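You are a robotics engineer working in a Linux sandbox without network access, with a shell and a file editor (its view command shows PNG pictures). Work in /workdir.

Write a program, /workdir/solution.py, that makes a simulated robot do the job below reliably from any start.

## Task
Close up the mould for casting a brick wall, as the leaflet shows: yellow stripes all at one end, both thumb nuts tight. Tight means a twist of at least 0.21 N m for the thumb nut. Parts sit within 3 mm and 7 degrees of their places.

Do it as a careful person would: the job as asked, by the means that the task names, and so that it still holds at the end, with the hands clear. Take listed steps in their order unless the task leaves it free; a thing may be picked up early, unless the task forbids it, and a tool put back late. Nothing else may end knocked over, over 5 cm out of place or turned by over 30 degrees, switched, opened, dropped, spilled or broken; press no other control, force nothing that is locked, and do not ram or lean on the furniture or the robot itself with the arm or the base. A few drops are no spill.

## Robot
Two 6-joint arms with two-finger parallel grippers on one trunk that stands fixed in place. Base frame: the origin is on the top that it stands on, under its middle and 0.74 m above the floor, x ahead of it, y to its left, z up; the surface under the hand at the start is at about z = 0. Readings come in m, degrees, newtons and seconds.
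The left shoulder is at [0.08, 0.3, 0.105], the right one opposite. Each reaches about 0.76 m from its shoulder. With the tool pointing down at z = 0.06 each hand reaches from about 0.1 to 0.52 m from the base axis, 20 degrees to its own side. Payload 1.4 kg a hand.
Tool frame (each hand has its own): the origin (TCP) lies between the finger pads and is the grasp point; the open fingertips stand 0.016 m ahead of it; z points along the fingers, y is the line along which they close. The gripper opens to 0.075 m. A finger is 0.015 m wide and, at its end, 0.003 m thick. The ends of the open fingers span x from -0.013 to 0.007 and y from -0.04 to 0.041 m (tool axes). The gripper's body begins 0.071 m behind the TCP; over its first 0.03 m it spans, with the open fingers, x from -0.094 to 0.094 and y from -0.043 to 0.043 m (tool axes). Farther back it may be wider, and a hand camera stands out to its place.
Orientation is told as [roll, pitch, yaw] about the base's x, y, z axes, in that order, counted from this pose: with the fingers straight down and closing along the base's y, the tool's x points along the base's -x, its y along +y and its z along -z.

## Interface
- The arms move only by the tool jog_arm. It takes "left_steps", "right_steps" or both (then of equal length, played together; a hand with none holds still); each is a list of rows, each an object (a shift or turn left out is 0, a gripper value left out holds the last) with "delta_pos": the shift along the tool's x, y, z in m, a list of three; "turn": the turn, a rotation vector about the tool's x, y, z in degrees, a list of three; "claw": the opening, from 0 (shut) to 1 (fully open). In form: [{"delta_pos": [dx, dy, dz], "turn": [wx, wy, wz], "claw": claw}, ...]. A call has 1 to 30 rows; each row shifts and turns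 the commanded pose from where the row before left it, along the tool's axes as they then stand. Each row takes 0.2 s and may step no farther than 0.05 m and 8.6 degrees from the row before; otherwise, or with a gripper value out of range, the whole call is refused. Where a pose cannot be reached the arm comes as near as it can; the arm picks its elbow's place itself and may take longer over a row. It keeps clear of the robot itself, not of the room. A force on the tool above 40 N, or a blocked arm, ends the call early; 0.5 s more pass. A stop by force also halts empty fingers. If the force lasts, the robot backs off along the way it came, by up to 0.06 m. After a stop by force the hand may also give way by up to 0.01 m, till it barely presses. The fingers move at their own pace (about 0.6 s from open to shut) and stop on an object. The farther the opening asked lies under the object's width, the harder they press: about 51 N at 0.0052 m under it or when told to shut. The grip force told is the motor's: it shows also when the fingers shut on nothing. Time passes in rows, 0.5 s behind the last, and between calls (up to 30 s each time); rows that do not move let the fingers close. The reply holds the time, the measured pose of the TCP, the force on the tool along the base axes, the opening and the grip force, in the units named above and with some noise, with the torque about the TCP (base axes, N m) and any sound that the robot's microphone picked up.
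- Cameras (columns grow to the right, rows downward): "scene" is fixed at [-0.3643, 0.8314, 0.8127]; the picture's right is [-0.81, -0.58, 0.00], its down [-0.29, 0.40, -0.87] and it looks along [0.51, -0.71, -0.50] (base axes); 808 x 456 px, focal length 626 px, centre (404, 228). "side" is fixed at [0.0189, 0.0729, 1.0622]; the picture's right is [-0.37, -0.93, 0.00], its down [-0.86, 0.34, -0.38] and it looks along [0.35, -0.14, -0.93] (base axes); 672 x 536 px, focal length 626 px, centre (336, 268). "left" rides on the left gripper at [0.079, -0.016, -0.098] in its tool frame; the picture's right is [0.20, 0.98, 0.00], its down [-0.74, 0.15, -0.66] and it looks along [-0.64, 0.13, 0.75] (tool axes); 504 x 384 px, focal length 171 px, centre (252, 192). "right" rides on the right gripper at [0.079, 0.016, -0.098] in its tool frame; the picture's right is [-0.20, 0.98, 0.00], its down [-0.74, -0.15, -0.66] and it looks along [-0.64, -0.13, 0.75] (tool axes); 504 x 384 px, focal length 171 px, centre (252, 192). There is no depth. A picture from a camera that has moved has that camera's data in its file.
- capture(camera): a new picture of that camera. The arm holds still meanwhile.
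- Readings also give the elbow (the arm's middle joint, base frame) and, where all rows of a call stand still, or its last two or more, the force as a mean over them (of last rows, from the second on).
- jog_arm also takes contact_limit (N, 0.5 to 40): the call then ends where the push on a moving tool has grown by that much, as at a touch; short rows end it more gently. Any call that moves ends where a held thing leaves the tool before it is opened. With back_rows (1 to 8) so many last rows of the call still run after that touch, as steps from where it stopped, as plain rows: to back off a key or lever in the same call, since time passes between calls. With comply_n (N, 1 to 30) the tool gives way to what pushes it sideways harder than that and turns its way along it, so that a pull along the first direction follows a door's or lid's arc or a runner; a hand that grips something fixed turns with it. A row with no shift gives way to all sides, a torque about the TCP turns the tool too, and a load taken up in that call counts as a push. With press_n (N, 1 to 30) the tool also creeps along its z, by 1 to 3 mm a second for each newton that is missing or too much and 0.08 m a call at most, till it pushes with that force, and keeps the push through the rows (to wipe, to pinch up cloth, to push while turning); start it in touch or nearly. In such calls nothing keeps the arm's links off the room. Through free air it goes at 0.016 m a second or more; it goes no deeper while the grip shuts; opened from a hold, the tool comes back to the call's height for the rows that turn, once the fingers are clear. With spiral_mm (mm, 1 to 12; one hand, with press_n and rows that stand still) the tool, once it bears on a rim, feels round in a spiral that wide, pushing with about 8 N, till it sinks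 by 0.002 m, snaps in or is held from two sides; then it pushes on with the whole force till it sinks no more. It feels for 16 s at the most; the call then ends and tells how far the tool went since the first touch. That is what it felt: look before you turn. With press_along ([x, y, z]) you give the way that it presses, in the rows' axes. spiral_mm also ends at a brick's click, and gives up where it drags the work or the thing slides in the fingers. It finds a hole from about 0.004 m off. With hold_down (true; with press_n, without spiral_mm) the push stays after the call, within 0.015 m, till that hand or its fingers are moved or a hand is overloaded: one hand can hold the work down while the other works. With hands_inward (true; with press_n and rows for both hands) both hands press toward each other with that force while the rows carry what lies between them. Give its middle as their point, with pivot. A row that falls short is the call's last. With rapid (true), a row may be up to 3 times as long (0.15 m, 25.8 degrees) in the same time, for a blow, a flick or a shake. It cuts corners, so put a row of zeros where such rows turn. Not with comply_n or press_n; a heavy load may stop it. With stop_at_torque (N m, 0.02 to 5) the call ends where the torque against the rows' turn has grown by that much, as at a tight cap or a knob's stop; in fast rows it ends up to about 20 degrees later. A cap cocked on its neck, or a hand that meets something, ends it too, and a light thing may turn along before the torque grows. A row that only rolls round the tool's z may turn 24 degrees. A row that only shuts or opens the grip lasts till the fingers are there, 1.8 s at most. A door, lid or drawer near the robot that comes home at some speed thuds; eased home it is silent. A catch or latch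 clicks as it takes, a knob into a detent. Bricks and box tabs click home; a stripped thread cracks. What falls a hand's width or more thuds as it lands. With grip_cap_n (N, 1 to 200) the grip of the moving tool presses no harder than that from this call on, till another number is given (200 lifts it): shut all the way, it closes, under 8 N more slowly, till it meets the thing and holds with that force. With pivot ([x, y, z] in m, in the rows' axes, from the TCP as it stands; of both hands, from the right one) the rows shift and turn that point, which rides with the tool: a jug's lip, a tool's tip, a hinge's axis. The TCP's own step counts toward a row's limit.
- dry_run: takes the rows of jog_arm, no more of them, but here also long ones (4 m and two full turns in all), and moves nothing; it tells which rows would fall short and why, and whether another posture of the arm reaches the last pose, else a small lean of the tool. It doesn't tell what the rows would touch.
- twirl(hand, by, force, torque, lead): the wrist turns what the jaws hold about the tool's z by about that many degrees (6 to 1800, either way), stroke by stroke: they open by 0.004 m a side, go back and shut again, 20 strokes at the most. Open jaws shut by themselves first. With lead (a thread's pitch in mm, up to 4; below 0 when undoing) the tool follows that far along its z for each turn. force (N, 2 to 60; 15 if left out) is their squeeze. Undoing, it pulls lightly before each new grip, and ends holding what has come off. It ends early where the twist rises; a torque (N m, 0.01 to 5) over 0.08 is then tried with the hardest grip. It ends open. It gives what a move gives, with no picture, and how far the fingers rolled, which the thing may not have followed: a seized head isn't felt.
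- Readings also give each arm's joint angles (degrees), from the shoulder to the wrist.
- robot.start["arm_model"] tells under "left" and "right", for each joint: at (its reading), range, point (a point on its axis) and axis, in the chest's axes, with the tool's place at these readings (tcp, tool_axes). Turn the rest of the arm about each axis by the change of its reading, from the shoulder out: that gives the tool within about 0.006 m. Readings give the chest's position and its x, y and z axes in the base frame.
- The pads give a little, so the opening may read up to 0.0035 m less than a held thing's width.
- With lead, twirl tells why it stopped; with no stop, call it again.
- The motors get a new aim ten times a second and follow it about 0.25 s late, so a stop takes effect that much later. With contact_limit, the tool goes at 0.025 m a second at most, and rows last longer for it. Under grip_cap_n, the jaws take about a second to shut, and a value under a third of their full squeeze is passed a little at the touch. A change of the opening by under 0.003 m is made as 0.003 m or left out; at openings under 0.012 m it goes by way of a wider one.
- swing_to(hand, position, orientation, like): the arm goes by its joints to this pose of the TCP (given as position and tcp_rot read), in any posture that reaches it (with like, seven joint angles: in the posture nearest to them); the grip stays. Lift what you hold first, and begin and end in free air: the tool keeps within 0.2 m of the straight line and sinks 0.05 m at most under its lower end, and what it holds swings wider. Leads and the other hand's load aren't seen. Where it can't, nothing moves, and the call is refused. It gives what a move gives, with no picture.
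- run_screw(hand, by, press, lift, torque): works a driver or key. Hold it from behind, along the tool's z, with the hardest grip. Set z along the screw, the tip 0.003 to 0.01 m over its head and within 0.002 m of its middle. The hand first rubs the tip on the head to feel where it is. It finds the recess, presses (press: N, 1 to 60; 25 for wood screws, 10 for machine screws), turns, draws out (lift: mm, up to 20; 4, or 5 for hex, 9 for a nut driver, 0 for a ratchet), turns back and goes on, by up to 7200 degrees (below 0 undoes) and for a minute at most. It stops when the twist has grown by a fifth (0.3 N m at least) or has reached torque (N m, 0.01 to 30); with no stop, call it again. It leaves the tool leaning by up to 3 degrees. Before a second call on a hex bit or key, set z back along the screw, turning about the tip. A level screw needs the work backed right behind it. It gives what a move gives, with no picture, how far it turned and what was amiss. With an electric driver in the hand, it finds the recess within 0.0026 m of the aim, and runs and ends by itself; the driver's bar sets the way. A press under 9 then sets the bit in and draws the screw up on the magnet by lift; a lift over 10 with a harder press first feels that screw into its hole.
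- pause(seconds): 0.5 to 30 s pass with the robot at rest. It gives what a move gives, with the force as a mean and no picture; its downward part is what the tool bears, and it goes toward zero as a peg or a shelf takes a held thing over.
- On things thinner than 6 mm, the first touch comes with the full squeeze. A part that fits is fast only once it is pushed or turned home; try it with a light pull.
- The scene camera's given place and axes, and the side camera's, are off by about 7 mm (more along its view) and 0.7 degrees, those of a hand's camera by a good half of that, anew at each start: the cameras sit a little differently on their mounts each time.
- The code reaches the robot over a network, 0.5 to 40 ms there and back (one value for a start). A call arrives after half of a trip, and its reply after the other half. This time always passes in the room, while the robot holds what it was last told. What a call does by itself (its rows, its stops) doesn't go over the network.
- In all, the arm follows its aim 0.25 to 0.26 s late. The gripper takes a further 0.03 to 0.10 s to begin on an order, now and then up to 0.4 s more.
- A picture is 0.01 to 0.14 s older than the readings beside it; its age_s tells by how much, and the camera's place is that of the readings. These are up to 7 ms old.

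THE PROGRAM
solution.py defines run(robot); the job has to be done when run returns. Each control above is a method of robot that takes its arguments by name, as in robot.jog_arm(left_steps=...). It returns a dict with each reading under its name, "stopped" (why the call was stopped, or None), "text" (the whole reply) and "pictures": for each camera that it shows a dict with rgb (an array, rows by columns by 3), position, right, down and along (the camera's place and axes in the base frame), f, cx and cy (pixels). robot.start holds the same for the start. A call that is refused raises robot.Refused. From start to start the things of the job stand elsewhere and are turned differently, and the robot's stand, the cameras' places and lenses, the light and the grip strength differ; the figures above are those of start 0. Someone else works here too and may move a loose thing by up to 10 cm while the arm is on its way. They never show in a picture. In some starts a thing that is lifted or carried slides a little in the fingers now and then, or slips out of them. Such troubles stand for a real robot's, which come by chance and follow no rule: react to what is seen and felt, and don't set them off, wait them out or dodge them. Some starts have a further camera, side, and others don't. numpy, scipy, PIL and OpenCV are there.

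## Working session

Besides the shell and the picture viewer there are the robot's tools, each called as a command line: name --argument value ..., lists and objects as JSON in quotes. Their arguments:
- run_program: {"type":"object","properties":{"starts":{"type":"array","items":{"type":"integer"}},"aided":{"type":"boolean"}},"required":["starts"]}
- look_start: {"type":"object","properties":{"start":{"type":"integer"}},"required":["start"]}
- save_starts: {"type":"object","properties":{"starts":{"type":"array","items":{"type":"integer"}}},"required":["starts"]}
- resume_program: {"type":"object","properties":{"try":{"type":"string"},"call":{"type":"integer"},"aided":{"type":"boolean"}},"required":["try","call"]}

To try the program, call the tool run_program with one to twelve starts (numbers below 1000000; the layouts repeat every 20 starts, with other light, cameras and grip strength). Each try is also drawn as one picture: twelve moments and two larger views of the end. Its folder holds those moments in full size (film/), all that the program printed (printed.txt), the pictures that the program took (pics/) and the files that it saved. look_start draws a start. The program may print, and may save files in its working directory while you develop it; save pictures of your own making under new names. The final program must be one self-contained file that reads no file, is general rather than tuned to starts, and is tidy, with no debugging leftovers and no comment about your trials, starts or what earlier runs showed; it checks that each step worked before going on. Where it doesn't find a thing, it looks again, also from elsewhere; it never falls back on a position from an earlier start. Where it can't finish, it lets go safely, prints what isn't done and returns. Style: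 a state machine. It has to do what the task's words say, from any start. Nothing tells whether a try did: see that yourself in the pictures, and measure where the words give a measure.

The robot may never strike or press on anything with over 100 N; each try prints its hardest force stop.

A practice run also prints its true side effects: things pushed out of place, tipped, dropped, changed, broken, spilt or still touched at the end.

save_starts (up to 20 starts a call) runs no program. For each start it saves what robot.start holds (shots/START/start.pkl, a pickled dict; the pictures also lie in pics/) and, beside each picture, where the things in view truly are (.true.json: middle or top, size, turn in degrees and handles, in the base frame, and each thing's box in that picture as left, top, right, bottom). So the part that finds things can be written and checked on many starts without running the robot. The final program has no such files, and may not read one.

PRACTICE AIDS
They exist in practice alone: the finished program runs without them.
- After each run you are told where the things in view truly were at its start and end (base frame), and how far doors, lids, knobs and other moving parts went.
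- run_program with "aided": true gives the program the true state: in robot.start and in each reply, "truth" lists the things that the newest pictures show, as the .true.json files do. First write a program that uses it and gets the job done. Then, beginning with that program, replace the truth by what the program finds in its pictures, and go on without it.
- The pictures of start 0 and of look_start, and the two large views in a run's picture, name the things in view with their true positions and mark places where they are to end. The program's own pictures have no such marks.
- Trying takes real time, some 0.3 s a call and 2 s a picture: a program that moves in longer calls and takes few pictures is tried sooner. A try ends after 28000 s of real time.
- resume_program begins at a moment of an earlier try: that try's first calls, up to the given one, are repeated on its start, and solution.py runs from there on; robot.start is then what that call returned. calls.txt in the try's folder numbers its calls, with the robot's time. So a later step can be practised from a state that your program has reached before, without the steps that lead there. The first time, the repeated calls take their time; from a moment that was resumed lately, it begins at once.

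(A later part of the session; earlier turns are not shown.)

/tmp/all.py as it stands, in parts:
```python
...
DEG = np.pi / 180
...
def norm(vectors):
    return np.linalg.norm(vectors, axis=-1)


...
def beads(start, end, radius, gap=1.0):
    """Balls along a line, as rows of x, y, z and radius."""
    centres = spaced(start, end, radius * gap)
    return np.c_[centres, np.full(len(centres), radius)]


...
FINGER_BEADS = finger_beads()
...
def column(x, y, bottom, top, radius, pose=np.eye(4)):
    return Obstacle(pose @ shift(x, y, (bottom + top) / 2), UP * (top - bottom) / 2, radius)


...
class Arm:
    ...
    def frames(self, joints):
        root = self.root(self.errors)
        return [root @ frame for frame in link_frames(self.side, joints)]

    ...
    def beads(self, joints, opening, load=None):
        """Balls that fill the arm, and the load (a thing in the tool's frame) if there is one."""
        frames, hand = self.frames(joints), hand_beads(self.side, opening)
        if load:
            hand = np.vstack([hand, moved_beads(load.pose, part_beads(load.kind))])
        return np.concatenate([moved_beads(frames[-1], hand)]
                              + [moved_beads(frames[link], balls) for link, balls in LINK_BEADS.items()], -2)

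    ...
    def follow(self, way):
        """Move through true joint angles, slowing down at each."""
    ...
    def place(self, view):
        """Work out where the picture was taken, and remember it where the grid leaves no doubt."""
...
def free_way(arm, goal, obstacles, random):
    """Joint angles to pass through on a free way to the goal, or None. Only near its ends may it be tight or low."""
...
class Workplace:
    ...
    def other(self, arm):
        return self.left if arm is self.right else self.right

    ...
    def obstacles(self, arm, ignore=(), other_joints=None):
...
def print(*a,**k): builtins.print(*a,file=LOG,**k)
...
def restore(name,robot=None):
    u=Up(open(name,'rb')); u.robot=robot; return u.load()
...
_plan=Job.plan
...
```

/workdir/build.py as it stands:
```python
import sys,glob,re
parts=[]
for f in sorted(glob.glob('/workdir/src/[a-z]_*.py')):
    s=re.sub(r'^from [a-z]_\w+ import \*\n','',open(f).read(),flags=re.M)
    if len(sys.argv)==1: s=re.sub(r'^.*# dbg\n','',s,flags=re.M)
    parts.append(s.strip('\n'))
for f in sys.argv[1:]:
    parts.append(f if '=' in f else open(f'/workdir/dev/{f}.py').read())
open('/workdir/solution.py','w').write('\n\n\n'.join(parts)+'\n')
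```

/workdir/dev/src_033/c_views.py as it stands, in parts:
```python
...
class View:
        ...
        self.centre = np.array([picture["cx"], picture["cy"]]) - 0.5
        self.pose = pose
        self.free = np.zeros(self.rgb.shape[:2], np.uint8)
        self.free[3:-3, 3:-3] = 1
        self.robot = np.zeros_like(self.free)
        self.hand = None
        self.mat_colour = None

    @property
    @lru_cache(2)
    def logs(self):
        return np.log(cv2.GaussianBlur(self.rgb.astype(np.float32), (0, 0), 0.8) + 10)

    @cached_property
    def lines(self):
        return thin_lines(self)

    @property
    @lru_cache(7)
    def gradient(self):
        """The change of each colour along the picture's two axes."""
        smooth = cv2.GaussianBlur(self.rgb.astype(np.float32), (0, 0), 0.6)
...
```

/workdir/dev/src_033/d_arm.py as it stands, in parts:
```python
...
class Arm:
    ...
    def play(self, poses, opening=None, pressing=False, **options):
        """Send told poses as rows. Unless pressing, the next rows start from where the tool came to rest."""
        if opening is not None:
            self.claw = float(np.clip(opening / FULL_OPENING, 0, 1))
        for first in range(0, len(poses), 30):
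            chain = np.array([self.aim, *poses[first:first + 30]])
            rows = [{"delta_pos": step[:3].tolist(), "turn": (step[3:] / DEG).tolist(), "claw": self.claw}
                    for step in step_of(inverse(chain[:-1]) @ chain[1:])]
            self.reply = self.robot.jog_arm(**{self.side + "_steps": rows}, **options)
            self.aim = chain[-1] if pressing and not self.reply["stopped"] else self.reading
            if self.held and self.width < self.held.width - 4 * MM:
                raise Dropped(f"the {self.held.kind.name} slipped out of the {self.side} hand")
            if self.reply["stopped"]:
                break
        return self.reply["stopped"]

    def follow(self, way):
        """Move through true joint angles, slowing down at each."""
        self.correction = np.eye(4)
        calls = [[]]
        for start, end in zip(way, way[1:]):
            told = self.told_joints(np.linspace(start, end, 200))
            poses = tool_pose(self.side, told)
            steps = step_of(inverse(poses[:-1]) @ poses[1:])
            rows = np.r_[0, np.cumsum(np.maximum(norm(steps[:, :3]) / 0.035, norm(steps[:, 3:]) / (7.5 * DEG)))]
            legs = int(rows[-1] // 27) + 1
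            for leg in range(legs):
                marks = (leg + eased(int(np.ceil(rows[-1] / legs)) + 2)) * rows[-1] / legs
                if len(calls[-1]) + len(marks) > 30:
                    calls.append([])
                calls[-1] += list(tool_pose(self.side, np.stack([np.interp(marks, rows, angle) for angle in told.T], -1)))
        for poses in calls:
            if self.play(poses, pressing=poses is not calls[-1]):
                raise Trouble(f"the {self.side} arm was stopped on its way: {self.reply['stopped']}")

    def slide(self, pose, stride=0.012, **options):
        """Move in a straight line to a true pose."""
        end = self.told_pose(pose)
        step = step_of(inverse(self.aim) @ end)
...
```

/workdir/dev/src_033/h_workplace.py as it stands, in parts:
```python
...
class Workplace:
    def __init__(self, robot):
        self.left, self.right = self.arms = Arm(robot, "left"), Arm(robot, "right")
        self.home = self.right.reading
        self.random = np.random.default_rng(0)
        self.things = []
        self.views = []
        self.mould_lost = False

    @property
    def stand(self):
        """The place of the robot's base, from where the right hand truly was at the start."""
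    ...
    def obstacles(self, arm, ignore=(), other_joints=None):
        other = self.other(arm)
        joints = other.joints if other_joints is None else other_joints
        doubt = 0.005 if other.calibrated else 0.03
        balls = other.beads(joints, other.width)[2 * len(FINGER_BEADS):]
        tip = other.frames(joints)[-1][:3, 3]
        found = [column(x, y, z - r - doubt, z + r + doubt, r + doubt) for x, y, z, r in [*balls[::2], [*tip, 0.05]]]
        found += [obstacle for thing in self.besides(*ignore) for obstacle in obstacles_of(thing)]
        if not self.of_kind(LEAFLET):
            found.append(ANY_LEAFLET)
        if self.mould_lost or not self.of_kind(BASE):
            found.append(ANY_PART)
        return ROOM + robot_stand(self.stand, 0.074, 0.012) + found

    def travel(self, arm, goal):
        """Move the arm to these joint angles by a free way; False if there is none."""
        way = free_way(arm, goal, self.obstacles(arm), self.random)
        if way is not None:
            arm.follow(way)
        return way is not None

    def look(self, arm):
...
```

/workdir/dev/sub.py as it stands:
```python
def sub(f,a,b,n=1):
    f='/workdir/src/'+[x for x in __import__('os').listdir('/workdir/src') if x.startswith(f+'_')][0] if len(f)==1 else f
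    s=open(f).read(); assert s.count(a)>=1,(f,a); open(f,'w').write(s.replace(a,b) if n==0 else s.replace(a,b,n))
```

```bash
cd /workdir; cp -r src dev/src_033b; cat > /tmp/e.py <<'E'
exec(open('/workdir/dev/sub.py').read())
sub('d','''    @property
    def joints(self):''','''    @property
    def fell_short(self):
        return "out of reach" in self.reply["text"]

    @property
    def joints(self):''')
sub('d','''            self.aim = chain[-1] if pressing and not self.reply["stopped"] else self.reading
''','''            ended = self.reply["stopped"] or self.fell_short
            self.aim = chain[-1] if pressing and not ended else self.reading
''')
sub('d','''            if self.reply["stopped"]:
                break
''','''            if ended:
                break
''')
sub('d','''        """Move through true joint angles, slowing down at each."""''','''        """Move through true joint angles, slowing down at each; false if the robot balks before the end."""''')
sub('d','''{self.reply['stopped']}")
''','''{self.reply['stopped']}")
            if self.fell_short:
                return norm(self.joints - way[-1]) < 4 * DEG
        return True
''')
sub('h','''        self.mould_lost = False

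''','''        self.mould_lost = False
        self.berth = 0.03

''')
sub('h','''        doubt = 0.005 if other.calibrated else 0.03
        balls = other.beads(joints, other.width)[2 * len(FINGER_BEADS):]
        tip = other.frames(joints)[-1][:3, 3]
        found = [column(x, y, z - r - doubt, z + r + doubt, r + doubt) for x, y, z, r in [*balls[::2], [*tip, 0.05]]]
''','''        tip = np.r_[other.frames(joints)[-1][:3, 3], 0.025]
        balls = np.vstack([other.beads(joints, other.width)[2 * len(FINGER_BEADS)::2], tip]) + [0, 0, 0, self.berth]
        found = [column(x, y, z - radius, z + radius, radius) for x, y, z, radius in balls]
''')
sub('h','''        """Move the arm to these joint angles by a free way; False if there is none."""
        way = free_way(arm, goal, self.obstacles(arm), self.random)
        if way is not None:
            arm.follow(way)
        return way is not None
''','''        """Move the arm to these joint angles by a free way; false if there is none.

        Where the robot balks, the arm goes back to the last corner and from then on gives the other a wider berth.
        """
        way = free_way(arm, goal, self.obstacles(arm), self.random)
        if way is None or arm.follow(way):
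            return way is not None
        detours = norm(way[:-1] - arm.joints) + norm(way[1:] - arm.joints) - norm(np.diff(way, axis=0))
        arm.follow([arm.joints, way[detours.argmin()]])
        self.berth = min(self.berth + 0.01, 0.06)
        return False
''')
E
python3 /tmp/e.py; cat dev/mc.py | head -40; cat src/c_views.py src/f_finding.py
```

```text
exec(open('/workdir/dev/ck.py').read())
import time,builtins
rng=np.random.default_rng(int(sys.argv[1])); T0=time.time(); L=[]
for d in sorted(glob.glob('/workdir/runs/02[789]_*')):
    seen=set(); lines=open(d+'/log.txt').read().split('\n')
    for a,b in zip(lines,lines[1:]):
        m=re.match(r'\[(\d+) \d+s\] plan',a)
        if m and not re.search('mould|plate',b): L.append((d,int(m[1])+0))
print(len(L))
while time.time()-T0<float(sys.argv[2]):
    d,n=L[rng.integers(len(L))]
    try: job=restore(f'{d}/ck/{n}.pkl')[0]
    except Exception as e: continue
    pl=job.place; seat=job.seat
    if not job.move or job.move.part not in job.loose or job.move.part.kind.large or job.move.part.kind is not seat.kind: continue
    part=job.move.part; k=part.kind; ways=ways_to_lie(k); obs=pl.obstacles(pl.right,[part],pl.rest_joints(pl.left))
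    for _ in range(100):
        w=rng.integers(len(ways)); pose=flat(*(part.middle[:2]+rng.normal(0,.045,2)),rng.uniform(0,7))@ways[w]
        if clearance(moved_beads(pose,part_beads(k)),obs,.01,-1)>0: break
    part.pose=pose; at=(inverse(pl.stand)@pose)[:2,3]; t=time.time(); chain=[]; near=clearance(moved_beads(pose,part_beads(k)),obs,.05,-1)
    os.makedirs('/workdir/dev/mc',exist_ok=True); name=f'{sys.argv[1]}_{int(time.time()-T0)}'; save(job,f'/workdir/dev/mc/{name}.pkl')
    for step in range(4):
        end=job.seat_pose(seat); mv=Planner(pl,part).plan(end,hover_height(seat,end))
        chain.append(f'{mv.arm.side[0]}{mv.cost:.0f}')
        if not np.isfinite(mv.cost) or mv.spot is None: break
        part.pose=mv.spot
    ok=np.isfinite(mv.cost) and mv.spot is None
    print('ok ' if ok else 'BAD',name,d[-3:],k.name,'way',w,(at*1000).round(),'near',round(near*1000),*chain,f'{time.time()-t:.0f}s',flush=True)
from b_shapes import *


# ---------------------------------------------------------------------------
# Pictures, and where they were taken from, as told by the grid on the mat.
# ---------------------------------------------------------------------------

def camera_pose(picture):
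    left, _, right = np.linalg.svd(np.array([picture["right"], picture["down"], picture["along"]]).T)
    pose = shift(*picture["position"])
    pose[:3, :3] = left @ right
    return pose


def sample(image, pixels):
    """The image's values at the given pixels, interpolated."""
    places = np.asarray(pixels, np.float32).reshape(-1, 2)
    padded = np.resize(places, (len(places) // 1024 + 1, 1024, 2))
    values = cv2.remap(image, padded, None, cv2.INTER_LINEAR, borderMode=cv2.BORDER_CONSTANT)
    return values.reshape(-1, *image.shape[2:])[:len(places)].reshape(pixels.shape[:-1] + image.shape[2:])


def soft_weight(error, scale):
    return 1 / (1 + (error / scale) ** 2) ** 2


class View:
    """A picture with its camera's pose in the world."""

    def __init__(self, picture, pose):
        self.rgb = np.uint8(np.round(picture["rgb"]))
        self.focal = picture["f"]
        self.centre = np.array([picture["cx"], picture["cy"]]) - 0.5
        self.pose = pose
        self.free = np.zeros(self.rgb.shape[:2], np.uint8)
        self.free[3:-3, 3:-3] = 1
        self.robot = np.zeros_like(self.free)
        self.hand = None
        self.mat_colour = None

    @property
    @lru_cache(2)
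    def logs(self):
        return np.log(cv2.GaussianBlur(self.rgb.astype(np.float32), (0, 0), 0.8) + 10)

    @cached_property
    def lines(self):
        return thin_lines(self)

    @property
    @lru_cache(7)
    def gradient(self):
        """The change of each colour along the picture's two axes."""
        smooth = cv2.GaussianBlur(self.rgb.astype(np.float32), (0, 0), 0.6)
        return [cv2.Scharr(smooth, -1, dx, 1 - dx, scale=1 / 32) for dx in (1, 0)]

    @property
    @lru_cache(7)
    def grain(self):
        """Edge directions as doubled angles, of a length that tells how clear the edge is."""
        gx, gy = self.gradient
        doubled = np.dstack([(gx * gx - gy * gy).sum(-1), 2 * (gx * gy).sum(-1)])
        return cv2.GaussianBlur(doubled / (norm(doubled)[..., None] + 20), (0, 0), 0.7)

    @cached_property
    def tints(self):
        """Redness, blueness, lightness and lightness over the surroundings, in thousandths and against the mat's."""
        red, green, blue = np.moveaxis(self.logs - self.mat_colour, -1, 0)
        light = (red + green + blue) / 3
        around = cv2.medianBlur(np.uint8(np.clip(light * 80 + 160, 0, 255)), 51) / 80 - 2
        return np.int16(np.dstack([red - green, blue - green, light, light - around]) * 1000)

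    @property
    def eye(self):
        return self.pose[:3, 3]

    def project(self, points):
        """The pixels of world points; those behind the camera fall far outside the picture."""
        local = (points - self.eye) @ self.pose[:3, :3]
        pixels = self.centre + self.focal * local[..., :2] / np.maximum(local[..., 2:], 0.005)
        return np.where(local[..., 2:] > 0.005, pixels, -1e4), local[..., 2]

    def rays(self, pixels):
        """The directions of pixels in the camera's frame."""
        return np.c_[(pixels - self.centre) / self.focal, np.ones(len(pixels))]

    def shows(self, pixels):
        return sample(self.free, pixels) == 1

    def outline(self, points):
        """The convex outline of points in the picture, in sixteenths of a pixel."""
        pixels, depth = self.project(points)
        return cv2.convexHull(np.int32(pixels[depth > 0.005] * 16)) if (depth > 0.005).sum() > 2 else None

    def paint(self, mask, points, value=0, margin=2):
        outline = self.outline(points)
        if outline is not None:
            cv2.fillConvexPoly(mask, outline, value, shift=4)
            cv2.polylines(mask, [outline], True, value, 2 * margin, shift=4)

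    def add_hand(self, mount, opening, margin):
        """Mark the pixels that the camera's own hand covers with a 2."""
        self.hand = inverse(mount), hand_screens(opening)
        mask = np.ones_like(self.free)
        for screen in self.hand[1]:
            self.paint(mask, carry(self.pose @ self.hand[0], screen.corners), 2, margin)
        self.free *= mask

    def add_robot(self, balls):
        """Mark the pixels that balls on the robot's body may cover, and rule out those that they surely do."""
        directions = unit(cube_of_shifts(1, 3))
        for ball in balls[norm(balls[:, :3] - self.eye) > balls[:, 3] + 0.03]:
            self.paint(self.robot, ball[:3] + directions * ball[3], 1)
            if ball[2] > 0.08:
                self.paint(self.free, ball[:3] + directions * ball[3] * 0.75)

    def slopes(self, points, normals):
        """How far each point's pixel moves along its normal as the point moves in the world."""
        local = (points - self.eye) @ self.pose[:3, :3]
        slope = np.c_[normals, -(normals * local[:, :2]).sum(1) / local[:, 2]] * (self.focal / local[:, 2:])
        return slope @ self.pose[:3, :3].T


def thin_lines(view):
    """Points on thin light lines over a plain brownish ground, with the lines' directions."""
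    grey = np.log(cv2.GaussianBlur(view.rgb.astype(np.float32) @ np.float32([0.35, 0.45, 0.2]) + 8, (0, 0), 0.9))
    same, first, second = np.float32([[0, 1, 0], [-0.5, 0, 0.5], [1, -2, 1]])
    xx, yy, xy = (cv2.sepFilter2D(grey, -1, *kernels) for kernels in ((second, same), (same, second), (first, first)))
    bend = np.hypot((xx - yy) / 2, xy) - (xx + yy) / 2
    doubled = cv2.GaussianBlur(np.dstack([yy - xx, -2 * xy]) * np.clip(bend, 0, 0.03)[..., None], (0, 0), 2.5)
    crest = (bend > 0.005) & (bend < 0.12) & (view.free == 1)
    angle = np.arctan2(doubled[crest][:, 1], doubled[crest][:, 0]) / 2
    points, normals = np.argwhere(crest)[:, ::-1], np.c_[np.cos(angle), np.sin(angle)]
    tangents = normals @ [[0, 1], [-1, 0]]

    strip = np.arange(-3, 4)[:, None, None] * normals + np.arange(-4.5, 5, 1.5)[:, None, None, None] * tangents
    profiles = sample(grey, points + strip)
    before, here, after = profiles.mean(0)[2:5]
    bend = 2 * here - before - after
    to_crest = (after - before) / 2 / np.maximum(bend, 1e-6)
    rise = profiles[:, 3] - np.maximum(profiles[:, 0], profiles[:, 6])
    keep = (bend > 0.006) & (np.abs(to_crest[:, None] * normals).max(1) < 0.55)
    keep &= np.minimum(rise[:3].mean(0), rise[4:].mean(0)) > np.maximum(0.01, 0.5 * rise.mean(0))
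    points, normals = (points + to_crest[:, None] * normals)[keep], normals[keep]

    one, other = (sample(cv2.blur(view.logs, (3, 3)), points + side * normals) for side in (-3.5, 3.5))
    tint = (one + other)[:, ::2] / 2 - (one + other)[:, 1:2] / 2
    plain = (np.abs(one - other).max(1) < 0.13) & (one.mean(1) > 3.9) & (tint[:, 0] > 0) & (tint @ [1, -1] < 0.85)
    plain &= cKDTree(points).query_ball_point(points, 6, return_length=True) >= 6
    if plain.any():
        commonest = cKDTree(tint[plain]).query_ball_point(tint, 0.03, return_length=True).argmax()
        ground = one[commonest] if view.mat_colour is None else view.mat_colour
        shade = np.clip(ground[1] - one[:, 1], 0, 0.4)
        plain &= norm(tint - ground[::2] + ground[1]) < 0.09 + 0.35 * shade
    return points[plain], tangents[keep][plain]


def square_up(view):
    """Correct a rough camera pose to the one from which the lines look most like an even, square grid."""
    points, tangents = view.lines
    downward = np.flatnonzero(unit(view.rays(points)) @ view.pose[2, :3] < -0.4)
    downward = downward[::len(downward) // 400 + 1]
    rays, tangents = view.rays(points[downward]), tangents[downward]
    heights, trials = view.eye[2] + np.arange(-0.03, 0.03, 0.002), []
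    for tilt in square_of_shifts(8 * DEG, DEG):
        pose = motion(np.r_[0, 0, 0, tilt]) @ view.pose
        down, along = rays @ pose[:3, :3].T, tangents @ pose[:3, :2].T
        spots = down[:, :2] @ [1, 1j] / -down[:, 2]
        headings = np.exp(1j * np.angle(along[:, :2] @ [1, 1j] + spots * along[:, 2]))
        yaw = np.angle(np.sum(headings ** 4)) / 4
        spots, doubled = spots * np.exp(-1j * yaw), np.real((headings * np.exp(-1j * yaw)) ** 2)
        waves = np.array([np.exp(2j * np.pi * np.outer(heights, places) / GRID).sum(1)
                          for places in (spots.real[doubled < -0.9], spots.imag[doubled > 0.9])])
        evenness = np.abs(waves).sum(0) * soft_weight(heights - view.eye[2], 0.12) * soft_weight(norm(tilt), 40 * DEG)
        best = evenness.argmax()
        pose = turn(2, -yaw) @ pose
        pose[:3, 3] = *view.eye[:2] + wrap(-np.angle(waves[:, best]) * GRID / (2 * np.pi) - view.eye[:2], GRID), heights[best]
        trials.append((evenness[best], pose))
    view.pose = max(trials, key=lambda trial: trial[0])[1]


def fit_to_grid(view, doubt, span, scales):
    """Refine the camera's pose, which is known to within doubt. True if the grid alone fixes it."""
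    points, tangents = view.lines
    rays, index = view.rays(points), np.arange(len(points))
    normals = np.c_[-tangents[:, 1], tangents[:, 0]]
    total = np.zeros(6)
    for scale in scales:
        down = rays @ view.pose[:3, :3].T
        down[:, 2] = np.minimum(down[:, 2], -1e-3)
        spots = view.eye - down * (view.eye[2] / down[:, 2:])
        heading = tangents @ view.pose[:3, :2].T
        heading = np.abs(unit(heading - down * (heading[:, 2:] / down[:, 2:])))
        across = heading[:, :2].argmin(1)
        usable = (down[:, 2] < -0.1) & (heading[index, across] < 0.25)
        usable &= ((spots[:, :2] > span[0] - 0.01) & (spots[:, :2] < span[1] + 0.01)).all(1)
        spots[index, across] = np.round(spots[index, across] / GRID) * GRID
        error = ((view.project(spots)[0] - points) * normals).sum(1)
        slope = view.slopes(spots, normals)
        slope = -np.c_[slope, np.cross(spots - view.eye, slope)]
        weighted = slope.T * usable * soft_weight(error, scale) / 0.6 ** 2
        knowledge = weighted @ slope
        step = np.linalg.solve(knowledge + np.diag(doubt ** -2), -weighted @ error - total / doubt ** 2)
        total += step
        view.pose = about(view.eye, motion(step)) @ view.pose
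    close = usable & (np.abs(error) < 0.6)
    if close.sum() > 100:
        view.mat_colour = np.median(sample(view.logs, (points + 3 * normals)[close]), 0)
    spread = np.sqrt(np.diag(np.linalg.inv(knowledge + np.eye(6))))
    return close.sum() > max(250, 0.8 * usable.sum()) and spread[:3].max() < 1.3 * MM


def mat_offset(views):
    """By how many whole squares the views must move for the mat's border to be where it belongs."""
    (x0, y0), (x1, y1) = MAT_SPAN
    corners = np.array([[x0, y0, 0], [x1, y0, 0], [x1, y1, 0], [x0, y1, 0]])
    border, outward = [], []
    for a, b in zip(corners, np.roll(corners, -1, 0)):
        border.append(spaced(a, b, 0.005))
        outward.append(np.tile(np.cross(unit(b - a), UP) * 0.008, (len(border[-1]), 1)))
    offsets = np.array(list(itertools.product(range(-5, 6), range(-10, 11), [0]))) * GRID
    border, outward = np.vstack(border) - offsets[:, None], np.vstack(outward)
    steps = []
    for view in views:
        inner, outer = view.project(border - outward)[0], view.project(border + outward)[0]
        step = sample(view.logs, outer) - sample(view.logs, inner)
        step = np.clip(step.mean(-1), -0.2, 0.3) * (np.ptp(step, axis=-1) < 0.25)
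        steps.append(step * (view.shows(inner) & view.shows(outer) & (norm(outer - inner) > 3)))
    return offsets[np.sum(steps, (0, 2)).argmax()]
from e_planning import *


# ---------------------------------------------------------------------------
# Finding the parts: colour says roughly where, edges say exactly.
# ---------------------------------------------------------------------------

# Ranges of redness, blueness, lightness and lightness over the surroundings.
ANY = (-9, 9)
COLOURS = {"steel": ((-0.25, -0.03), (0.09, 0.27), (-0.4, 9), ANY),
           "pink": ((0.17, 0.7), (0.02, 0.35), (-1.0, 9), ANY),
           "blue": ((-9, -0.15), (0.23, 9), ANY, ANY),
           "wood": ((-0.02, 0.3), (-0.6, -0.11), (-0.15, 9), ANY),
           "yellow": ((-0.1, 0.2), (-9, -0.45), (-0.25, 9), ANY),
           "white": ((-0.22, 0.0), (0.02, 0.22), (0.15, 9), (0.1, 9)),
           "green": ((-9, -0.25), (-9, -0.1), ANY, ANY),
           "orange": ((0.33, 1.0), (-9, -0.33), ANY, ANY),
           "black": ((-0.15, 0.35), (-0.14, 0.25), (-9, -0.35), (-9, -0.25)),
           "brass": ((0.0, 0.42), (-9, -0.6), (-9, 0.1), ANY),
           "mint": ((-0.45, -0.17), (-0.17, 0.2), ANY, ANY),
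           "red": ((0.7, 9), (-0.4, 9), ANY, ANY),
           "paper": ((-0.2, 0.05), (0.0, 0.25), (0.2, 9), ANY)}
ON_TABLE = np.array([0.01, 0.01, 1e-5, 1e-4, 1e-4, 0.3])
ANYHOW = np.array([0.005, 0.005, 0.005, 0.15, 0.15, 0.15])
FIT_SCALES = (2.5, 1.5, 1.0, 0.6, 0.5)


def coloured(view, colour, pixels):
    low, high = np.array(COLOURS[colour], np.float32).T
    tints = sample(view.tints, pixels) / np.float32(1000)
    return np.clip(np.minimum(tints - low, high - tints).min(-1) / 0.06 + 0.5, 0, 1)


def unhidden(view, points, things, margin=1.0 * MM):
< truncated lines 292-309 >
...s[:, k:k + 3]).sum(1) > 0 for k in (6, 9))
    edges = edges[np.where(edges[:, 12] > 0, one != other, one | other)]
    for solid in thing.kind.screens:
        edges = edges[~solid.hides(eye, edges[:, :3], -0.3 * MM)]
    points = carry(thing.pose, edges[:, :3])
    along = view.project(points + edges[:, 3:6] @ thing.pose[:3, :3].T * MM)[0] - view.project(points)[0]
    return points, unit(along) @ [[0, 1], [-1, 0]], norm(along)


def seen_edges(view, thing, others):
    """The edge points that the picture shows, each with its normal and its worth for a fit."""
    points, normals, length = edges_facing(view, thing)
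    seen = unhidden(view, points, [other for other in others if other is not thing])
    points, normals, length = points[seen], normals[seen], length[seen]
    pixels = view.project(points)[0]
    crowded = np.zeros(len(points), bool)
    a, b = cKDTree(pixels).query_pairs(3.0, output_type="ndarray").T
    side_by_side = (np.abs((normals[a] * normals[b]).sum(1)) > 0.9) & (norm(points[a] - points[b]) > 1.6 * MM)
    side_by_side &= np.abs(((pixels[a] - pixels[b]) * normals[a]).sum(1)) > 0.4 * norm(pixels[a] - pixels[b])
    crowded[a[side_by_side]] = crowded[b[side_by_side]] = True
    return points, normals, np.minimum(length, 1) * np.where(crowded, 0.15, 1)


def steps_across(view, pixels, normals, reach):
    """Where the colour steps along each normal, and how surely each place is an edge of that direction."""
    offsets = np.arange(-reach, reach + 0.01, 0.5)
    gx, gy = (sample(part, pixels[:, None] + offsets[:, None] * normals[:, None]) for part in view.gradient)
    nx, ny = normals.T[..., None, None]
    across, along = norm(gx * nx + gy * ny), norm(gy * nx - gx * ny)[:, 1:-1]
    before, here, after = across[:, :-2], across[:, 1:-1], across[:, 2:]
    peak = (here >= before) & (here > after) & (here > 1.5 * along)
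    places = offsets[1:-1] + 0.25 * (after - before) / np.maximum(2 * here - before - after, 1e-6)
    sure = peak * here ** 2 / (here ** 2 + 6.0 ** 2) * np.sqrt(here / (across.max(1, keepdims=True) + 1e-6))
    return np.where(peak, places, 99), sure


def fit(views, group, others, frame, doubt, scales=FIT_SCALES):
    """Move a rigid group of things onto their edges in the pictures.

    doubt says how far it may shift and turn, in the given frame.
    Returns the share of the edges that were found, and how much edge should have shown.
    """
    total, found, expected = np.zeros(6), 0, 0
    for round_, scale in enumerate(scales):
        if round_ % 3 == 0:
            sights = [(view, thing, carry(inverse(thing.pose), points), normals, worth)
                      for view in views for thing in group
                      for points, normals, worth in [seen_edges(view, thing, [*others, *group])] if len(points)]
        knowledge, pull, found, expected = np.diag(doubt ** -2), -total / doubt ** 2, 0, 0
        for view, thing, points, normals, worth in sights:
            points = carry(thing.pose, points)
            places, sure = steps_across(view, view.project(points)[0], normals, 2 * scale + 1)
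            weight = sure * soft_weight(places, scale)
            best = np.arange(len(points)), weight.argmax(1)
            slope = view.slopes(points, normals) @ frame[:3, :3]
            slope = np.c_[slope, np.cross(carry(inverse(frame), points), slope)]
            weighted = slope.T * weight[best] * worth / 0.5 ** 2
            knowledge, pull = knowledge + weighted @ slope, pull + weighted @ places[best]
            found += (np.minimum(2 * sure * soft_weight(places, 1.5), 1).max(1) * worth).sum()
            expected += worth.sum()
        step = np.linalg.solve(knowledge, pull) * (1.4 if round_ < len(scales) - 1 else 1)
        total += step
        for thing in group:
            thing.pose = frame @ motion(step) @ inverse(frame) @ thing.pose
    return found / (expected + 3), expected


def upper_points(kind):
    """Points well inside the thing's outline."""
    points = part_beads(kind)[:, :3]
    if kind.large:
        points = points[np.abs(points[:, 0]) < kind.size[0] / 2 - 0.018]
        return points[::len(points) // 40 + 1] * [1, 1, 0] + UP * kind.solids[0].high[0, 2]
    solid = kind.solids[0]
    return solid.middle + 0.65 * (solid.corners[::len(solid.low) // 4] - solid.middle)


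def evidence(views, thing, others, shifts=np.zeros((1, 3))):
    """How well edges, colour and stripe agree with the thing at its pose and at shifted ones; each from 0 to 1."""
    kind = thing.kind
    patches = [(kind.colour, upper_points(kind))]
    if kind.stripe:
        patches.append(("yellow", spaced([kind.stripe, -0.02, 0], [kind.stripe, 0.02, 0], 0.005) + patches[0][1][0] * UP))
    sums, counts = np.zeros((3, len(shifts))), np.full((3, 1), 1e-6)
    for view in views:
        points, normals, length = edges_facing(view, thing)
        seen = np.flatnonzero(unhidden(view, points, others))
        seen = seen[::len(seen) // 120 + 1]
        doubled = np.c_[normals[:, 0] ** 2 - normals[:, 1] ** 2, 2 * normals.prod(1)] * np.minimum(length, 1)[:, None]
        sums[0] += (sample(view.grain, view.project(points[seen] + shifts[:, None])[0]) * doubled[seen]).sum((1, 2))
        counts[0] += norm(doubled[seen]).sum() + 1
        for row, (colour, points) in enumerate(patches, 1):
            points = carry(thing.pose, points)
            points = points[unhidden(view, points, others)]
            sums[row] += coloured(view, colour, view.project(points + shifts[:, None])[0]).sum(1)
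            counts[row] += len(points)
    return sums / counts


def merit(agreement):
    return agreement[0] + 0.3 * agreement[1] + 0.3 * agreement[2]


def nearest_views(views, spot, others, count):
    seeing = [view for view in views if unhidden(view, spot[None], others)[0]]
    return sorted(seeing, key=lambda view: norm(view.eye - spot) ** 1.5 / np.sqrt(view.eye[2]))[:count]


def search(views, kind, poses, others, reach):
    """The thing that best explains the pictures near one of the poses, and its merit."""
    shifts, trials = square_of_shifts(reach, max(reach / 5, 1.5 * MM)), []
    for pose in poses:
        merits = merit(evidence(views[:4], Thing(kind, pose), others, shifts))
        trials.append((merits.max(), shift(*shifts[merits.argmax()]) @ pose))
    results = []
    for _, pose in sorted(trials, key=lambda trial: -trial[0])[:3]:
        thing = Thing(kind, pose)
        slide_to_edges(views, thing, others)
        results.append((merit(evidence(views, thing, others))[0] - 0.06 * (tilt_of(pose) > 0.1), thing))
    return max(results, key=lambda result: result[0])[::-1]


def slide_to_edges(views, thing, others):
    """Fit a thing that lies on the table, where it can only slide and spin."""
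    return fit(views, [thing], others, shift(*thing.middle), ON_TABLE)


def end_over_end(kind, pose):
    return pose @ about(kind.middle, turn(0, np.pi))


def tumble(views, thing, others, random):
    """The thing in the nearby pose, however tilted or raised, that best explains the pictures; and the share found."""
    kind = thing.kind
    rounds = (((20, 7, 100, 12), (9, 7, 120, 5), (4, 5, 100, 2)) if kind.large
              else ((18, 13, 10, 0), (5, 5, 600 if kind.period else 250, 120), (2.5, 5, 100, 12)))
    seeds = [shift(z=0.012) @ thing.pose]
    for reach, steps, count, spread in rounds:
        shifts, trials = cube_of_shifts(reach * MM, steps), []
        spins = random.normal(0, spread * DEG, (count, 3)) * ([1.3, 1, 0.4] if kind.large else 1)
        for seed, spin in zip(itertools.cycle(seeds), spins):
            trial = Thing(kind, seed @ about(kind.middle, motion(np.r_[0, 0, 0, spin])))
            if trial.pose[2, 2] < -0.5 and not kind.upends:
                trial.pose = end_over_end(kind, trial.pose)
            agreement = evidence(views, trial, others, shifts)
            merits = merit(agreement) + (reach > 10) * agreement[1] - (trial.foot[2] + shifts[:, 2] < -2.5 * MM)
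            trials.append((merits.max(), shift(*shifts[merits.argmax()]) @ trial.pose))
        seeds = [pose for _, pose in sorted(trials, key=lambda trial: -trial[0])[:8]]
    results = []
    for pose in seeds + [end_over_end(kind, seed) for seed in seeds if abs(seed[2, 2]) < 0.5]:
        trial = Thing(kind, pose, askew=True)
        found, _ = fit(views, [trial], others, shift(*trial.middle), ANYHOW, (4, 3, 2.5, 1.5, 1.0, 0.7, 0.6, 0.5))
        results.append((found + merit(evidence(views, trial, others))[0], trial, found))
    return max(results, key=lambda result: result[0])[1:]


def ways_to_lie(kind):
    """The poses that a thing can come to rest in with its middle over the origin; upright first."""
    turns = [np.eye(4)]
    if kind.topples:
        slope = 0.0
        if kind.period == 0:
            rims = norm(kind.corners[:, :2]), kind.corners[:, 2]
            angles = np.arange(0, 40) * DEG
            heights = [np.max(rims[0] * np.cos(a) - (rims[1] - 0.6 * kind.size[2]) * np.sin(a)) for a in angles]
            slope = angles[np.argmax(np.diff(heights) > 0)]
        turns += [turn(1, np.pi / 2 - slope)] + [turn(0, np.pi / 2)] * (kind.period == np.pi)
    if kind.upends:
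        turns.append(turn(1, np.pi))
    return [shift(*-Thing(kind, way).foot) @ way for way in turns]


def poses_near(kind, spot, yaw):
    """Poses in which a thing may rest with its foot at the spot."""
    if kind.large:
        return flat(*spot[:2], yaw + np.array([-3, -1.5, 0, 1.5, 3]) * DEG, spot[2])
    poses = []
    for way in ways_to_lie(kind):
        span = (np.pi if kind.two_ended else 2 * np.pi) if 0.1 < tilt_of(way) < 3 else kind.period
        poses += list(flat(*spot[:2], np.arange(0, span + 1e-3 * (span == 0), 15 * DEG), spot[2]) @ way)
    return poses


def floor_under(things, spots):
    """The height of the uppermost flat top at each spot."""
    floor = np.zeros(spots.shape[:-1])
    for thing in (thing for thing in things if thing.kind.large and thing.kind is not LEAFLET):
        local = carry(inverse(thing.pose), spots)[..., :2]
        for solid in (solid for solid in thing.kind.screens if not solid.round):
            over = (np.abs(local - solid.middle[:2]) < solid.half[:2]).all(-1)
            floor = np.maximum(floor, over * (thing.pose[2, 3] + solid.high[0, 2]))
    return floor


def colour_map(views, colour, spots, raised, others):
    """How much of the pictures' weight says that each spot has this colour; raised spots lie on top of the others."""
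    votes, weights = np.zeros(spots.shape[:2]), np.zeros(spots.shape[:2])
    for view in views:
        on_top, beside = (view.free * (1 - view.robot) for _ in range(2))
        for thing in others:
            for free in (beside,) if thing.kind.large else (beside, on_top):
                view.paint(free, carry(thing.pose, thing.kind.solids[0].corners), 0, 1)
        pixels, distance = view.project(spots)[0], norm(spots - view.eye)
        weight = (np.where(raised, sample(on_top, pixels), sample(beside, pixels)) == 1) * view.eye[2] * 0.2 ** 2 / distance ** 3
        votes += weight * coloured(view, colour, pixels)
        weights += weight
    return np.float32(votes / (weights + 0.03))


def footprint_filter(length, width, x, yaw, gap, radius):
    """Weights that favour a colour on an oblong and not round it."""
    steps = np.arange(-round(radius / gap), round(radius / gap) + 1) * gap
    along = steps[:, None] * np.cos(yaw) + steps * np.sin(yaw) - x
    across = steps * np.cos(yaw) - steps[:, None] * np.sin(yaw)
    outside = np.maximum(np.abs(along) - length / 2, np.abs(across) - width / 2)
    inside, ring = outside < 0, (outside > 0.002) & (outside < 0.012)
    return np.float32(inside / inside.sum() - 0.8 * ring / ring.sum())


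def likely_places(views, kind, others, span, floor):
    """Places for the foot and yaws where the colour suggests a thing of this kind, the likeliest first."""
    gap = 3 * MM if kind.large else 2 * MM
    x, y = (np.arange(low, high, gap) for low, high in span.T)
    feet = np.stack(np.broadcast_arrays(x[:, None], y, floor or 0.0), -1)
    raised = False
    if floor is None:
        feet[..., 2] = floor_under(others, feet)
        raised = feet[..., 2] > 0
    spots = feet + UP * (kind.solids[0].high[0, 2] if kind.large or kind is WINDOW else 0.6 * kind.size[2])
    body = colour_map(views, kind.colour, spots, raised, others)
    stripe = colour_map(views, "yellow", spots, raised, others) if kind.stripe else None
    yaws = np.arange(0, kind.period, 4 * DEG) if kind.large else [0]
    length, width = kind.size[:2] if kind.large else [0.85 * kind.size[0]] * 2
    scores = []
    for yaw in yaws:
        shape = yaw, gap, kind.radius + 0.014
        scores.append(cv2.filter2D(body, -1, footprint_filter(length, width, 0, *shape), borderType=0))
        if kind.stripe:
            scores[-1] += 0.7 * cv2.filter2D(stripe, -1, footprint_filter(0.008, width, kind.stripe, *shape), borderType=0)
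    best, which = np.max(scores, 0), np.argmax(scores, 0)
    while best.max() > 0.06:
        at = np.unravel_index(best.argmax(), best.shape)
        foot, yaw, score = feet[at].copy(), yaws[which[at]], best[at]
        if floor is None and kind.large:
            foot[2] = floor_under(others, carry(flat(*foot[:2], yaw), upper_points(kind))).max()
        best[norm((feet - foot)[..., :2]) < 0.018] = 0
        yield foot, yaw, score


def find(views, kind, others, count, span, floor=None):
    """The likeliest things of a kind besides the others, each with its merit.

    They rest on a floor of the given height or, if none is given, on whatever lies there.
    """
    results = []
    for foot, yaw, score in itertools.islice(likely_places(views, kind, others, span, floor), count):
        close = nearest_views(views, foot + UP * kind.solids[0].high[0, 2], others, 7)
        if close:
            thing, worth = search(close, kind, poses_near(kind, foot, yaw), others, 0.0075)
            results.append((thing, worth + 0.3 * min(score, 0.5)))
    chosen = []
    for thing, worth in sorted(results, key=lambda result: -result[1]):
        if all(norm(thing.middle - other.middle) > 0.012 for other in [*others, *(other for other, _ in chosen)]):
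            chosen.append((thing, worth))
    return chosen


def find_leaflet(views):
    """The leaflet, which stands along the far edge of the mat, in a list that is empty if it is not made out."""
    views = sorted(views, key=lambda view: -unhidden(view, carry(LEAFLET_PLACE, LEAFLET.edges[::10, :3]), []).sum())[:12]
    shifts, trials = square_of_shifts(0.03, 0.002) * [1, 1.6, 0], []
    for pose in LEAFLET_PLACE @ turn(2, np.arange(-5, 6) * DEG):
        edges = evidence(views, Thing(LEAFLET, pose), [], shifts)[0]
        trials.append((edges.max(), Thing(LEAFLET, shift(*shifts[edges.argmax()]) @ pose)))
    worth, leaflet = max(trials, key=lambda trial: trial[0])
    slide_to_edges(views, leaflet, [])
    return [leaflet] if worth > 0.3 else []
```

```bash
cd /workdir; export OMP_NUM_THREADS=1 OPENBLAS_NUM_THREADS=1; cat > /tmp/t.py <<'E'
exec(open('/workdir/dev/ck.py').read())
Workplace.berth=.03
for d in sorted(glob.glob('/workdir/runs/02[789]_*')+glob.glob('/workdir/runs/03[03]_*')):
    lines=open(d+'/log.txt').read().split('\n')
    for a,b in zip(lines,lines[1:]):
        m=re.match(r'\[(\d+) \d+s\] plan',a)
        if m and ' left ' in b:
            try: job=restore(f'{d}/ck/{m[1]}.pkl')[0]
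            except Exception as e: continue
            import io; global_log=LOG
            out=[]
            for berth in(.005,.03):
                job=restore(f'{d}/ck/{m[1]}.pkl')[0]; job.place.berth=berth; LOG=io.StringIO()
                try: _plan(job); out.append(f'{job.move.arm.side} {job.move.cost:.1f}')
                except Trouble as e: out.append(str(e))
            LOG=global_log; print(d[-12:],m[1],b,'|',out)
E
timeout 550 python3 /tmp/t.py
```

```text
027_start132 146 == lower mould half left 4.5 lean 0 relay | ['left 7.4', 'left 7.4']
029_start130 199 == vent core left 0.9 lean 15  | ['left 0.8', 'left 1.3']
029_start130 272 == upper mould half left 0.8 lean 15  | ['left 0.8', 'left 2.4']
029_start131 184 == upper mould half left 0.4 lean 8  | ['left 0.4', 'left 0.4']
029_start132 115 == lower mould half left 4.4 lean 0 relay | ['left 7.4', 'left 7.4']
029_start132 321 == window core left 12.1 lean 38 relay | ['left 11.7', 'left 11.7']
029_start132 336 == window core left 1.7 lean 0  | ['right 1.2', 'right 1.2']
029_start132 368 == window core left 1.7 lean 0  | ['right 1.6', 'right 1.6']
029_start132 388 == upper mould half left 0.4 lean 8  | ['left 0.4', 'left 0.4']
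029_start134 161 == window core left 4.3 lean 15 relay | ['left 4.3', 'left 4.3']
029_start134 206 == door core left 2.9 lean 30  | ['right 1.0', 'right 1.5']
029_start134 250 == upper mould half left 0.7 lean 15  | ['left 0.7', 'left 1.0']
030_start140 145 == window core left 7.8 lean 45 relay | ['left 8.0', 'left 8.0']
030_start140 206 == vent core left 1.1 lean 22  | ['left 1.1', 'left 1.7']
030_start153 452 == thumb nut left 37.2 lean 150 relay | ['left 49.4', 'left 49.4']
033_start161 376 == upper mould half left 0.6 lean 15  | ['left 0.6', 'left 0.6']
033_start164 113 == lower mould half left 0.7 lean 15  | ['left 0.7', 'left 0.7']
033_start168 266 == window core left 12.6 lean 52 relay | ['left 12.4', 'left 12.4']
033_start168 426 == window core left 3.1 lean 22  | ['left 3.1', 'left 6.4']
033_start168 480 == upper mould half left 1.7 lean 22  | ['left 1.7', 'left 2.6']
033_start176 166 == window core left 10.7 lean 52 relay | ['left 10.7', 'left 10.7']
033_start176 225 == vent core left 1.1 lean 15  | ['left 1.1', 'left 1.1']
033_start176 246 == window core left 1.3 lean 15  | ['left 1.3', 'right 1.7']
033_start177 269 == door core left 2.4 lean 15  | ['left 2.4', 'left 3.0']
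033_start177 291 == upper mould half left 1.5 lean 22  | ['left 1.5', 'left 1.5']
033_start178 153 == lower mould half left 0.7 lean 15  | ['left 0.7', 'left 1.1']
033_start178 248 == window core left 1.8 lean 15  | ['left 1.8', 'right 2.5']
033_start178 277 == door core left 2.2 lean 8  | ['left 2.2', 'left 3.7']
033_start178 302 == upper mould half left 0.6 lean 15  | ['left 0.6', 'left 1.0']
033_start179 430 == upper mould half left 5.5 lean 38 relay | ['left 5.4', 'left 5.4']
```

```bash
cd /workdir; cat > /tmp/e.py <<'E'
s=open('/workdir/src/a_geometry.py').read()
doc='''"""Close up the brick-wall mould in the order of its leaflet.

The hand cameras are calibrated on the grid of the work mat. Each part is found by its colour and
its edges, gripped, lined up over its seat by sight and lowered by feel. The thumb nuts are run down
in turn and tightened till the wrist reads well over the twist that counts as tight.

The state machine, Job, is at the end of the file; what comes before it is what it works with.
"""

'''
if not s.startswith('"""'): open('/workdir/src/a_geometry.py','w').write(doc+s)
E
python3 /tmp/e.py; python3 build.py; wc -l solution.py; python3 -m pyflakes solution.py 2>&1 | head; python3 -m pylint --version 2>&1 | head -1; awk 'length>130{print FILENAME": "FNR": "length}' solution.py; awk 'length>120' solution.py | wc -l; grep -n 'print(\|dbg\|open(\|truth\|note(' solution.py; python3 - <<'E'
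import ast,re,collections
src=open('/workdir/solution.py').read(); t=ast.parse(src)
names=collections.Counter(re.findall(r'\w+',src))
defs=set()
for n in ast.walk(t):
    if isinstance(n,(ast.FunctionDef,ast.ClassDef)): defs.add(n.name)
    if isinstance(n,ast.Name) and isinstance(n.ctx,ast.Store): defs.add(n.id)
    if isinstance(n,ast.Attribute) and isinstance(n.ctx,ast.Store): defs.add(n.attr)
    if isinstance(n,ast.arg): defs.add(n.arg)
print('once',[d for d in defs if names[d]==1])
for f in ast.walk(t):
    if isinstance(f,ast.FunctionDef):
        st={n.id for n in ast.walk(f) if isinstance(n,ast.Name) and isinstance(n.ctx,ast.Store)}|{a.arg for a in f.args.args}
        ld={n.id for n in ast.walk(f) if isinstance(n,ast.Name) and isinstance(n.ctx,ast.Load)}
        if st-ld-{'_','self'}: print(f.name,st-ld-{'_','self'})
stored={n.attr for n in ast.walk(t) if isinstance(n,ast.Attribute) and isinstance(n.ctx,ast.Store)}; loaded={n.attr for n in ast.walk(t) if isinstance(n,ast.Attribute) and isinstance(n.ctx,ast.Load)}
print('attr never read',stored-loaded)
import builtins
alld=defs|set(dir(builtins))|{a.asname or a.name for n in ast.walk(t) if isinstance(n,(ast.Import,ast.ImportFrom)) for a in n.names}|{n.name for n in ast.walk(t) if isinstance(n,ast.ExceptHandler)}
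print('undefined',{n.id for n in ast.walk(t) if isinstance(n,ast.Name)}-alld)
E
```

```text
2455 solution.py
python3.13: No module named pyflakes
python3.13: No module named pylint
solution.py: 451: 132
solution.py: 1488: 131
22
2423:        print("Not done: " + "; ".join(undone) + "." if undone else "The mould is closed up and both thumb nuts are tight.")
2445:                print(f"Trouble: {trouble}.")
once ['__post_init__']
sharpness {'depth'}
lift {'found'}
attr never read set()
undefined set()
```

```bash
cd /workdir; grep -l Traceback runs/0[123]*/log.txt; grep -h -A14 Traceback runs/02*/log.txt runs/03*/log.txt | grep -E '^[A-Za-z.]+(Error|Exception|Refused)' | sort | uniq -c; awk 'length>120{print FILENAME": "FNR": "$0}' solution.py
```

```text
runs/011_start106/log.txt
runs/012_start106/log.txt
runs/013_start106/log.txt
runs/015_start106/log.txt
runs/016_start101/log.txt
runs/017_start106/log.txt
runs/025_start127/log.txt
runs/027_start126/log.txt
runs/027_start127/log.txt
runs/027_start130/log.txt
runs/027_start131/log.txt
runs/027_start132/log.txt
runs/027_start133/log.txt
runs/027_start134/log.txt
runs/027_start135/log.txt
runs/028_start132/log.txt
runs/031_start0/log.txt
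      1 TypeError: can't multiply sequence by non-int of type 'numpy.bool'
solution.py: 166:     wrist_out = SHOULDER_OUT + np.sin(np.cumsum(joints[..., 1:4], -1) + [0, ELBOW_ZERO, 0]) @ [UPPER_ARM, FOREARM, WRIST]
solution.py: 296:              [circle(9.2, 10, x) for x in STUDS] + [circle(10.4, 10, *GATE)] + [circle(8.6, 10, *at) for at in AIR_HOLES],
solution.py: 307: CUP = Kind("pouring cup", "red", 1, [drum(28, 28, 23, 36, rims=(False, True)), drum(14, 28, 9.5, 23, rims=(False, False)),
solution.py: 447:                         + [beads([x, y - 0.07, -0.02], [x, y + 0.07, -0.02], 0.042, 0.5) for x, y, _ in SHOULDER.values()])
solution.py: 451:     obstacles = [column(0, 0, 0, 0.05, 0.052, stand), column(0, 0, 0, 0.12, 0.04, stand), column(0, 0, 0, 0.8, 0.028, stand @ POLE)]
solution.py: 652:         pose[:3, 3] = *view.eye[:2] + wrap(-np.angle(waves[:, best]) * GRID / (2 * np.pi) - view.eye[:2], GRID), heights[best]
solution.py: 869:                 calls[-1] += list(tool_pose(self.side, np.stack([np.interp(marks, rows, angle) for angle in told.T], -1)))
solution.py: 892:             grain = cv2.GaussianBlur((frames[0] - frames[1] * frames[0].mean() / frames[1].mean()).mean(-1), (0, 0), 1).std()
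solution.py: 973:     own = [clearance(moved_beads(inverse(frames[1]) @ frames[-1], hand), UPPER_ARM_SHAPE, limit, -1) for frames in (true, told)]
solution.py: 1198:         patches.append(("yellow", spaced([kind.stripe, -0.02, 0], [kind.stripe, 0.02, 0], 0.005) + patches[0][1][0] * UP))
solution.py: 1319:         weight = (np.where(raised, sample(on_top, pixels), sample(beside, pixels)) == 1) * view.eye[2] * 0.2 ** 2 / distance ** 3
solution.py: 1354:             scores[-1] += 0.7 * cv2.filter2D(stripe, -1, footprint_filter(0.008, width, kind.stripe, *shape), borderType=0)
solution.py: 1385:     views = sorted(views, key=lambda view: -unhidden(view, carry(LEAFLET_PLACE, LEAFLET.edges[::10, :3]), []).sum())[:12]
solution.py: 1488:         costs[chosen] = in_batches(lambda some: stance_costs(arm, some.swapaxes(0, 1), opening, obstacles), np.stack(stops, 1), 60)
solution.py: 1573:         view.add_robot(np.vstack([moved_beads(arm.frames(arm.joints)[1], UPPER_ARM_BEADS), moved_beads(self.stand, STAND_BEADS),
solution.py: 1628:         room = in_batches(lambda some: arm_clearance(arm, some, arm.beads(some, arm.width, arm.held), obstacles), postures)
solution.py: 1693:                  if worth > 0.3 and all(norm(thing.middle - lead.middle) > 0.015 for lead in ruled_out if lead.kind is kind)]
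solution.py: 1718:             close = [view for view in nearest_views(views, thing.middle, others, 3) if norm(view.eye - thing.middle) < 0.3]
solution.py: 1871:             costs, tools = best_stances(move.arm, [move.grasp], Thing(self.part.kind, pose), self.obstacles[move.arm], TAKING_GAP)
solution.py: 1897:             able = stance_costs(arm, np.array([nut.pose @ hands, backed_off(nut.pose @ hands)]), NUT_OPENING, obstacles) < 2.5
solution.py: 2176:         return nearest_alike(held.kind, self.seat_pose(self.seat, height), self.move.leaving @ held.pose) @ inverse(held.pose)
solution.py: 2423:         print("Not done: " + "; ".join(undone) + "." if undone else "The mould is closed up and both thumb nuts are tight.")
```

```bash
cd /workdir; for f in runs/025_start127 runs/027_start126 runs/027_start13[0-5] runs/028_start132 runs/031_start0; do echo "## $f"; grep -A30 Traceback $f/log.txt | grep -E '^[A-Za-z_.]+[A-Za-z]*(Error|Exception|Refused|Trouble)|^[a-z_.]+\.[A-Z]' | sort | uniq -c | cut -c1-200; done
```

```text
## runs/025_start127
      1 TypeError: unsupported operand type(s) for -: 'float' and 'NoneType'
## runs/027_start126
      1 AttributeError: 'Workplace' object has no attribute 'robot'
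## runs/027_start130
      1 AttributeError: 'Workplace' object has no attribute 'robot'
## runs/027_start131
      1 AttributeError: 'Workplace' object has no attribute 'robot'
## runs/027_start132
      1 AttributeError: 'Workplace' object has no attribute 'robot'
## runs/027_start133
      1 AttributeError: 'Workplace' object has no attribute 'robot'
## runs/027_start134
      1 AttributeError: 'Workplace' object has no attribute 'robot'
## runs/027_start135
      1 AttributeError: 'Workplace' object has no attribute 'robot'
## runs/028_start132
      3 TypeError: can't multiply sequence by non-int of type 'numpy.bool'
## runs/031_start0
```

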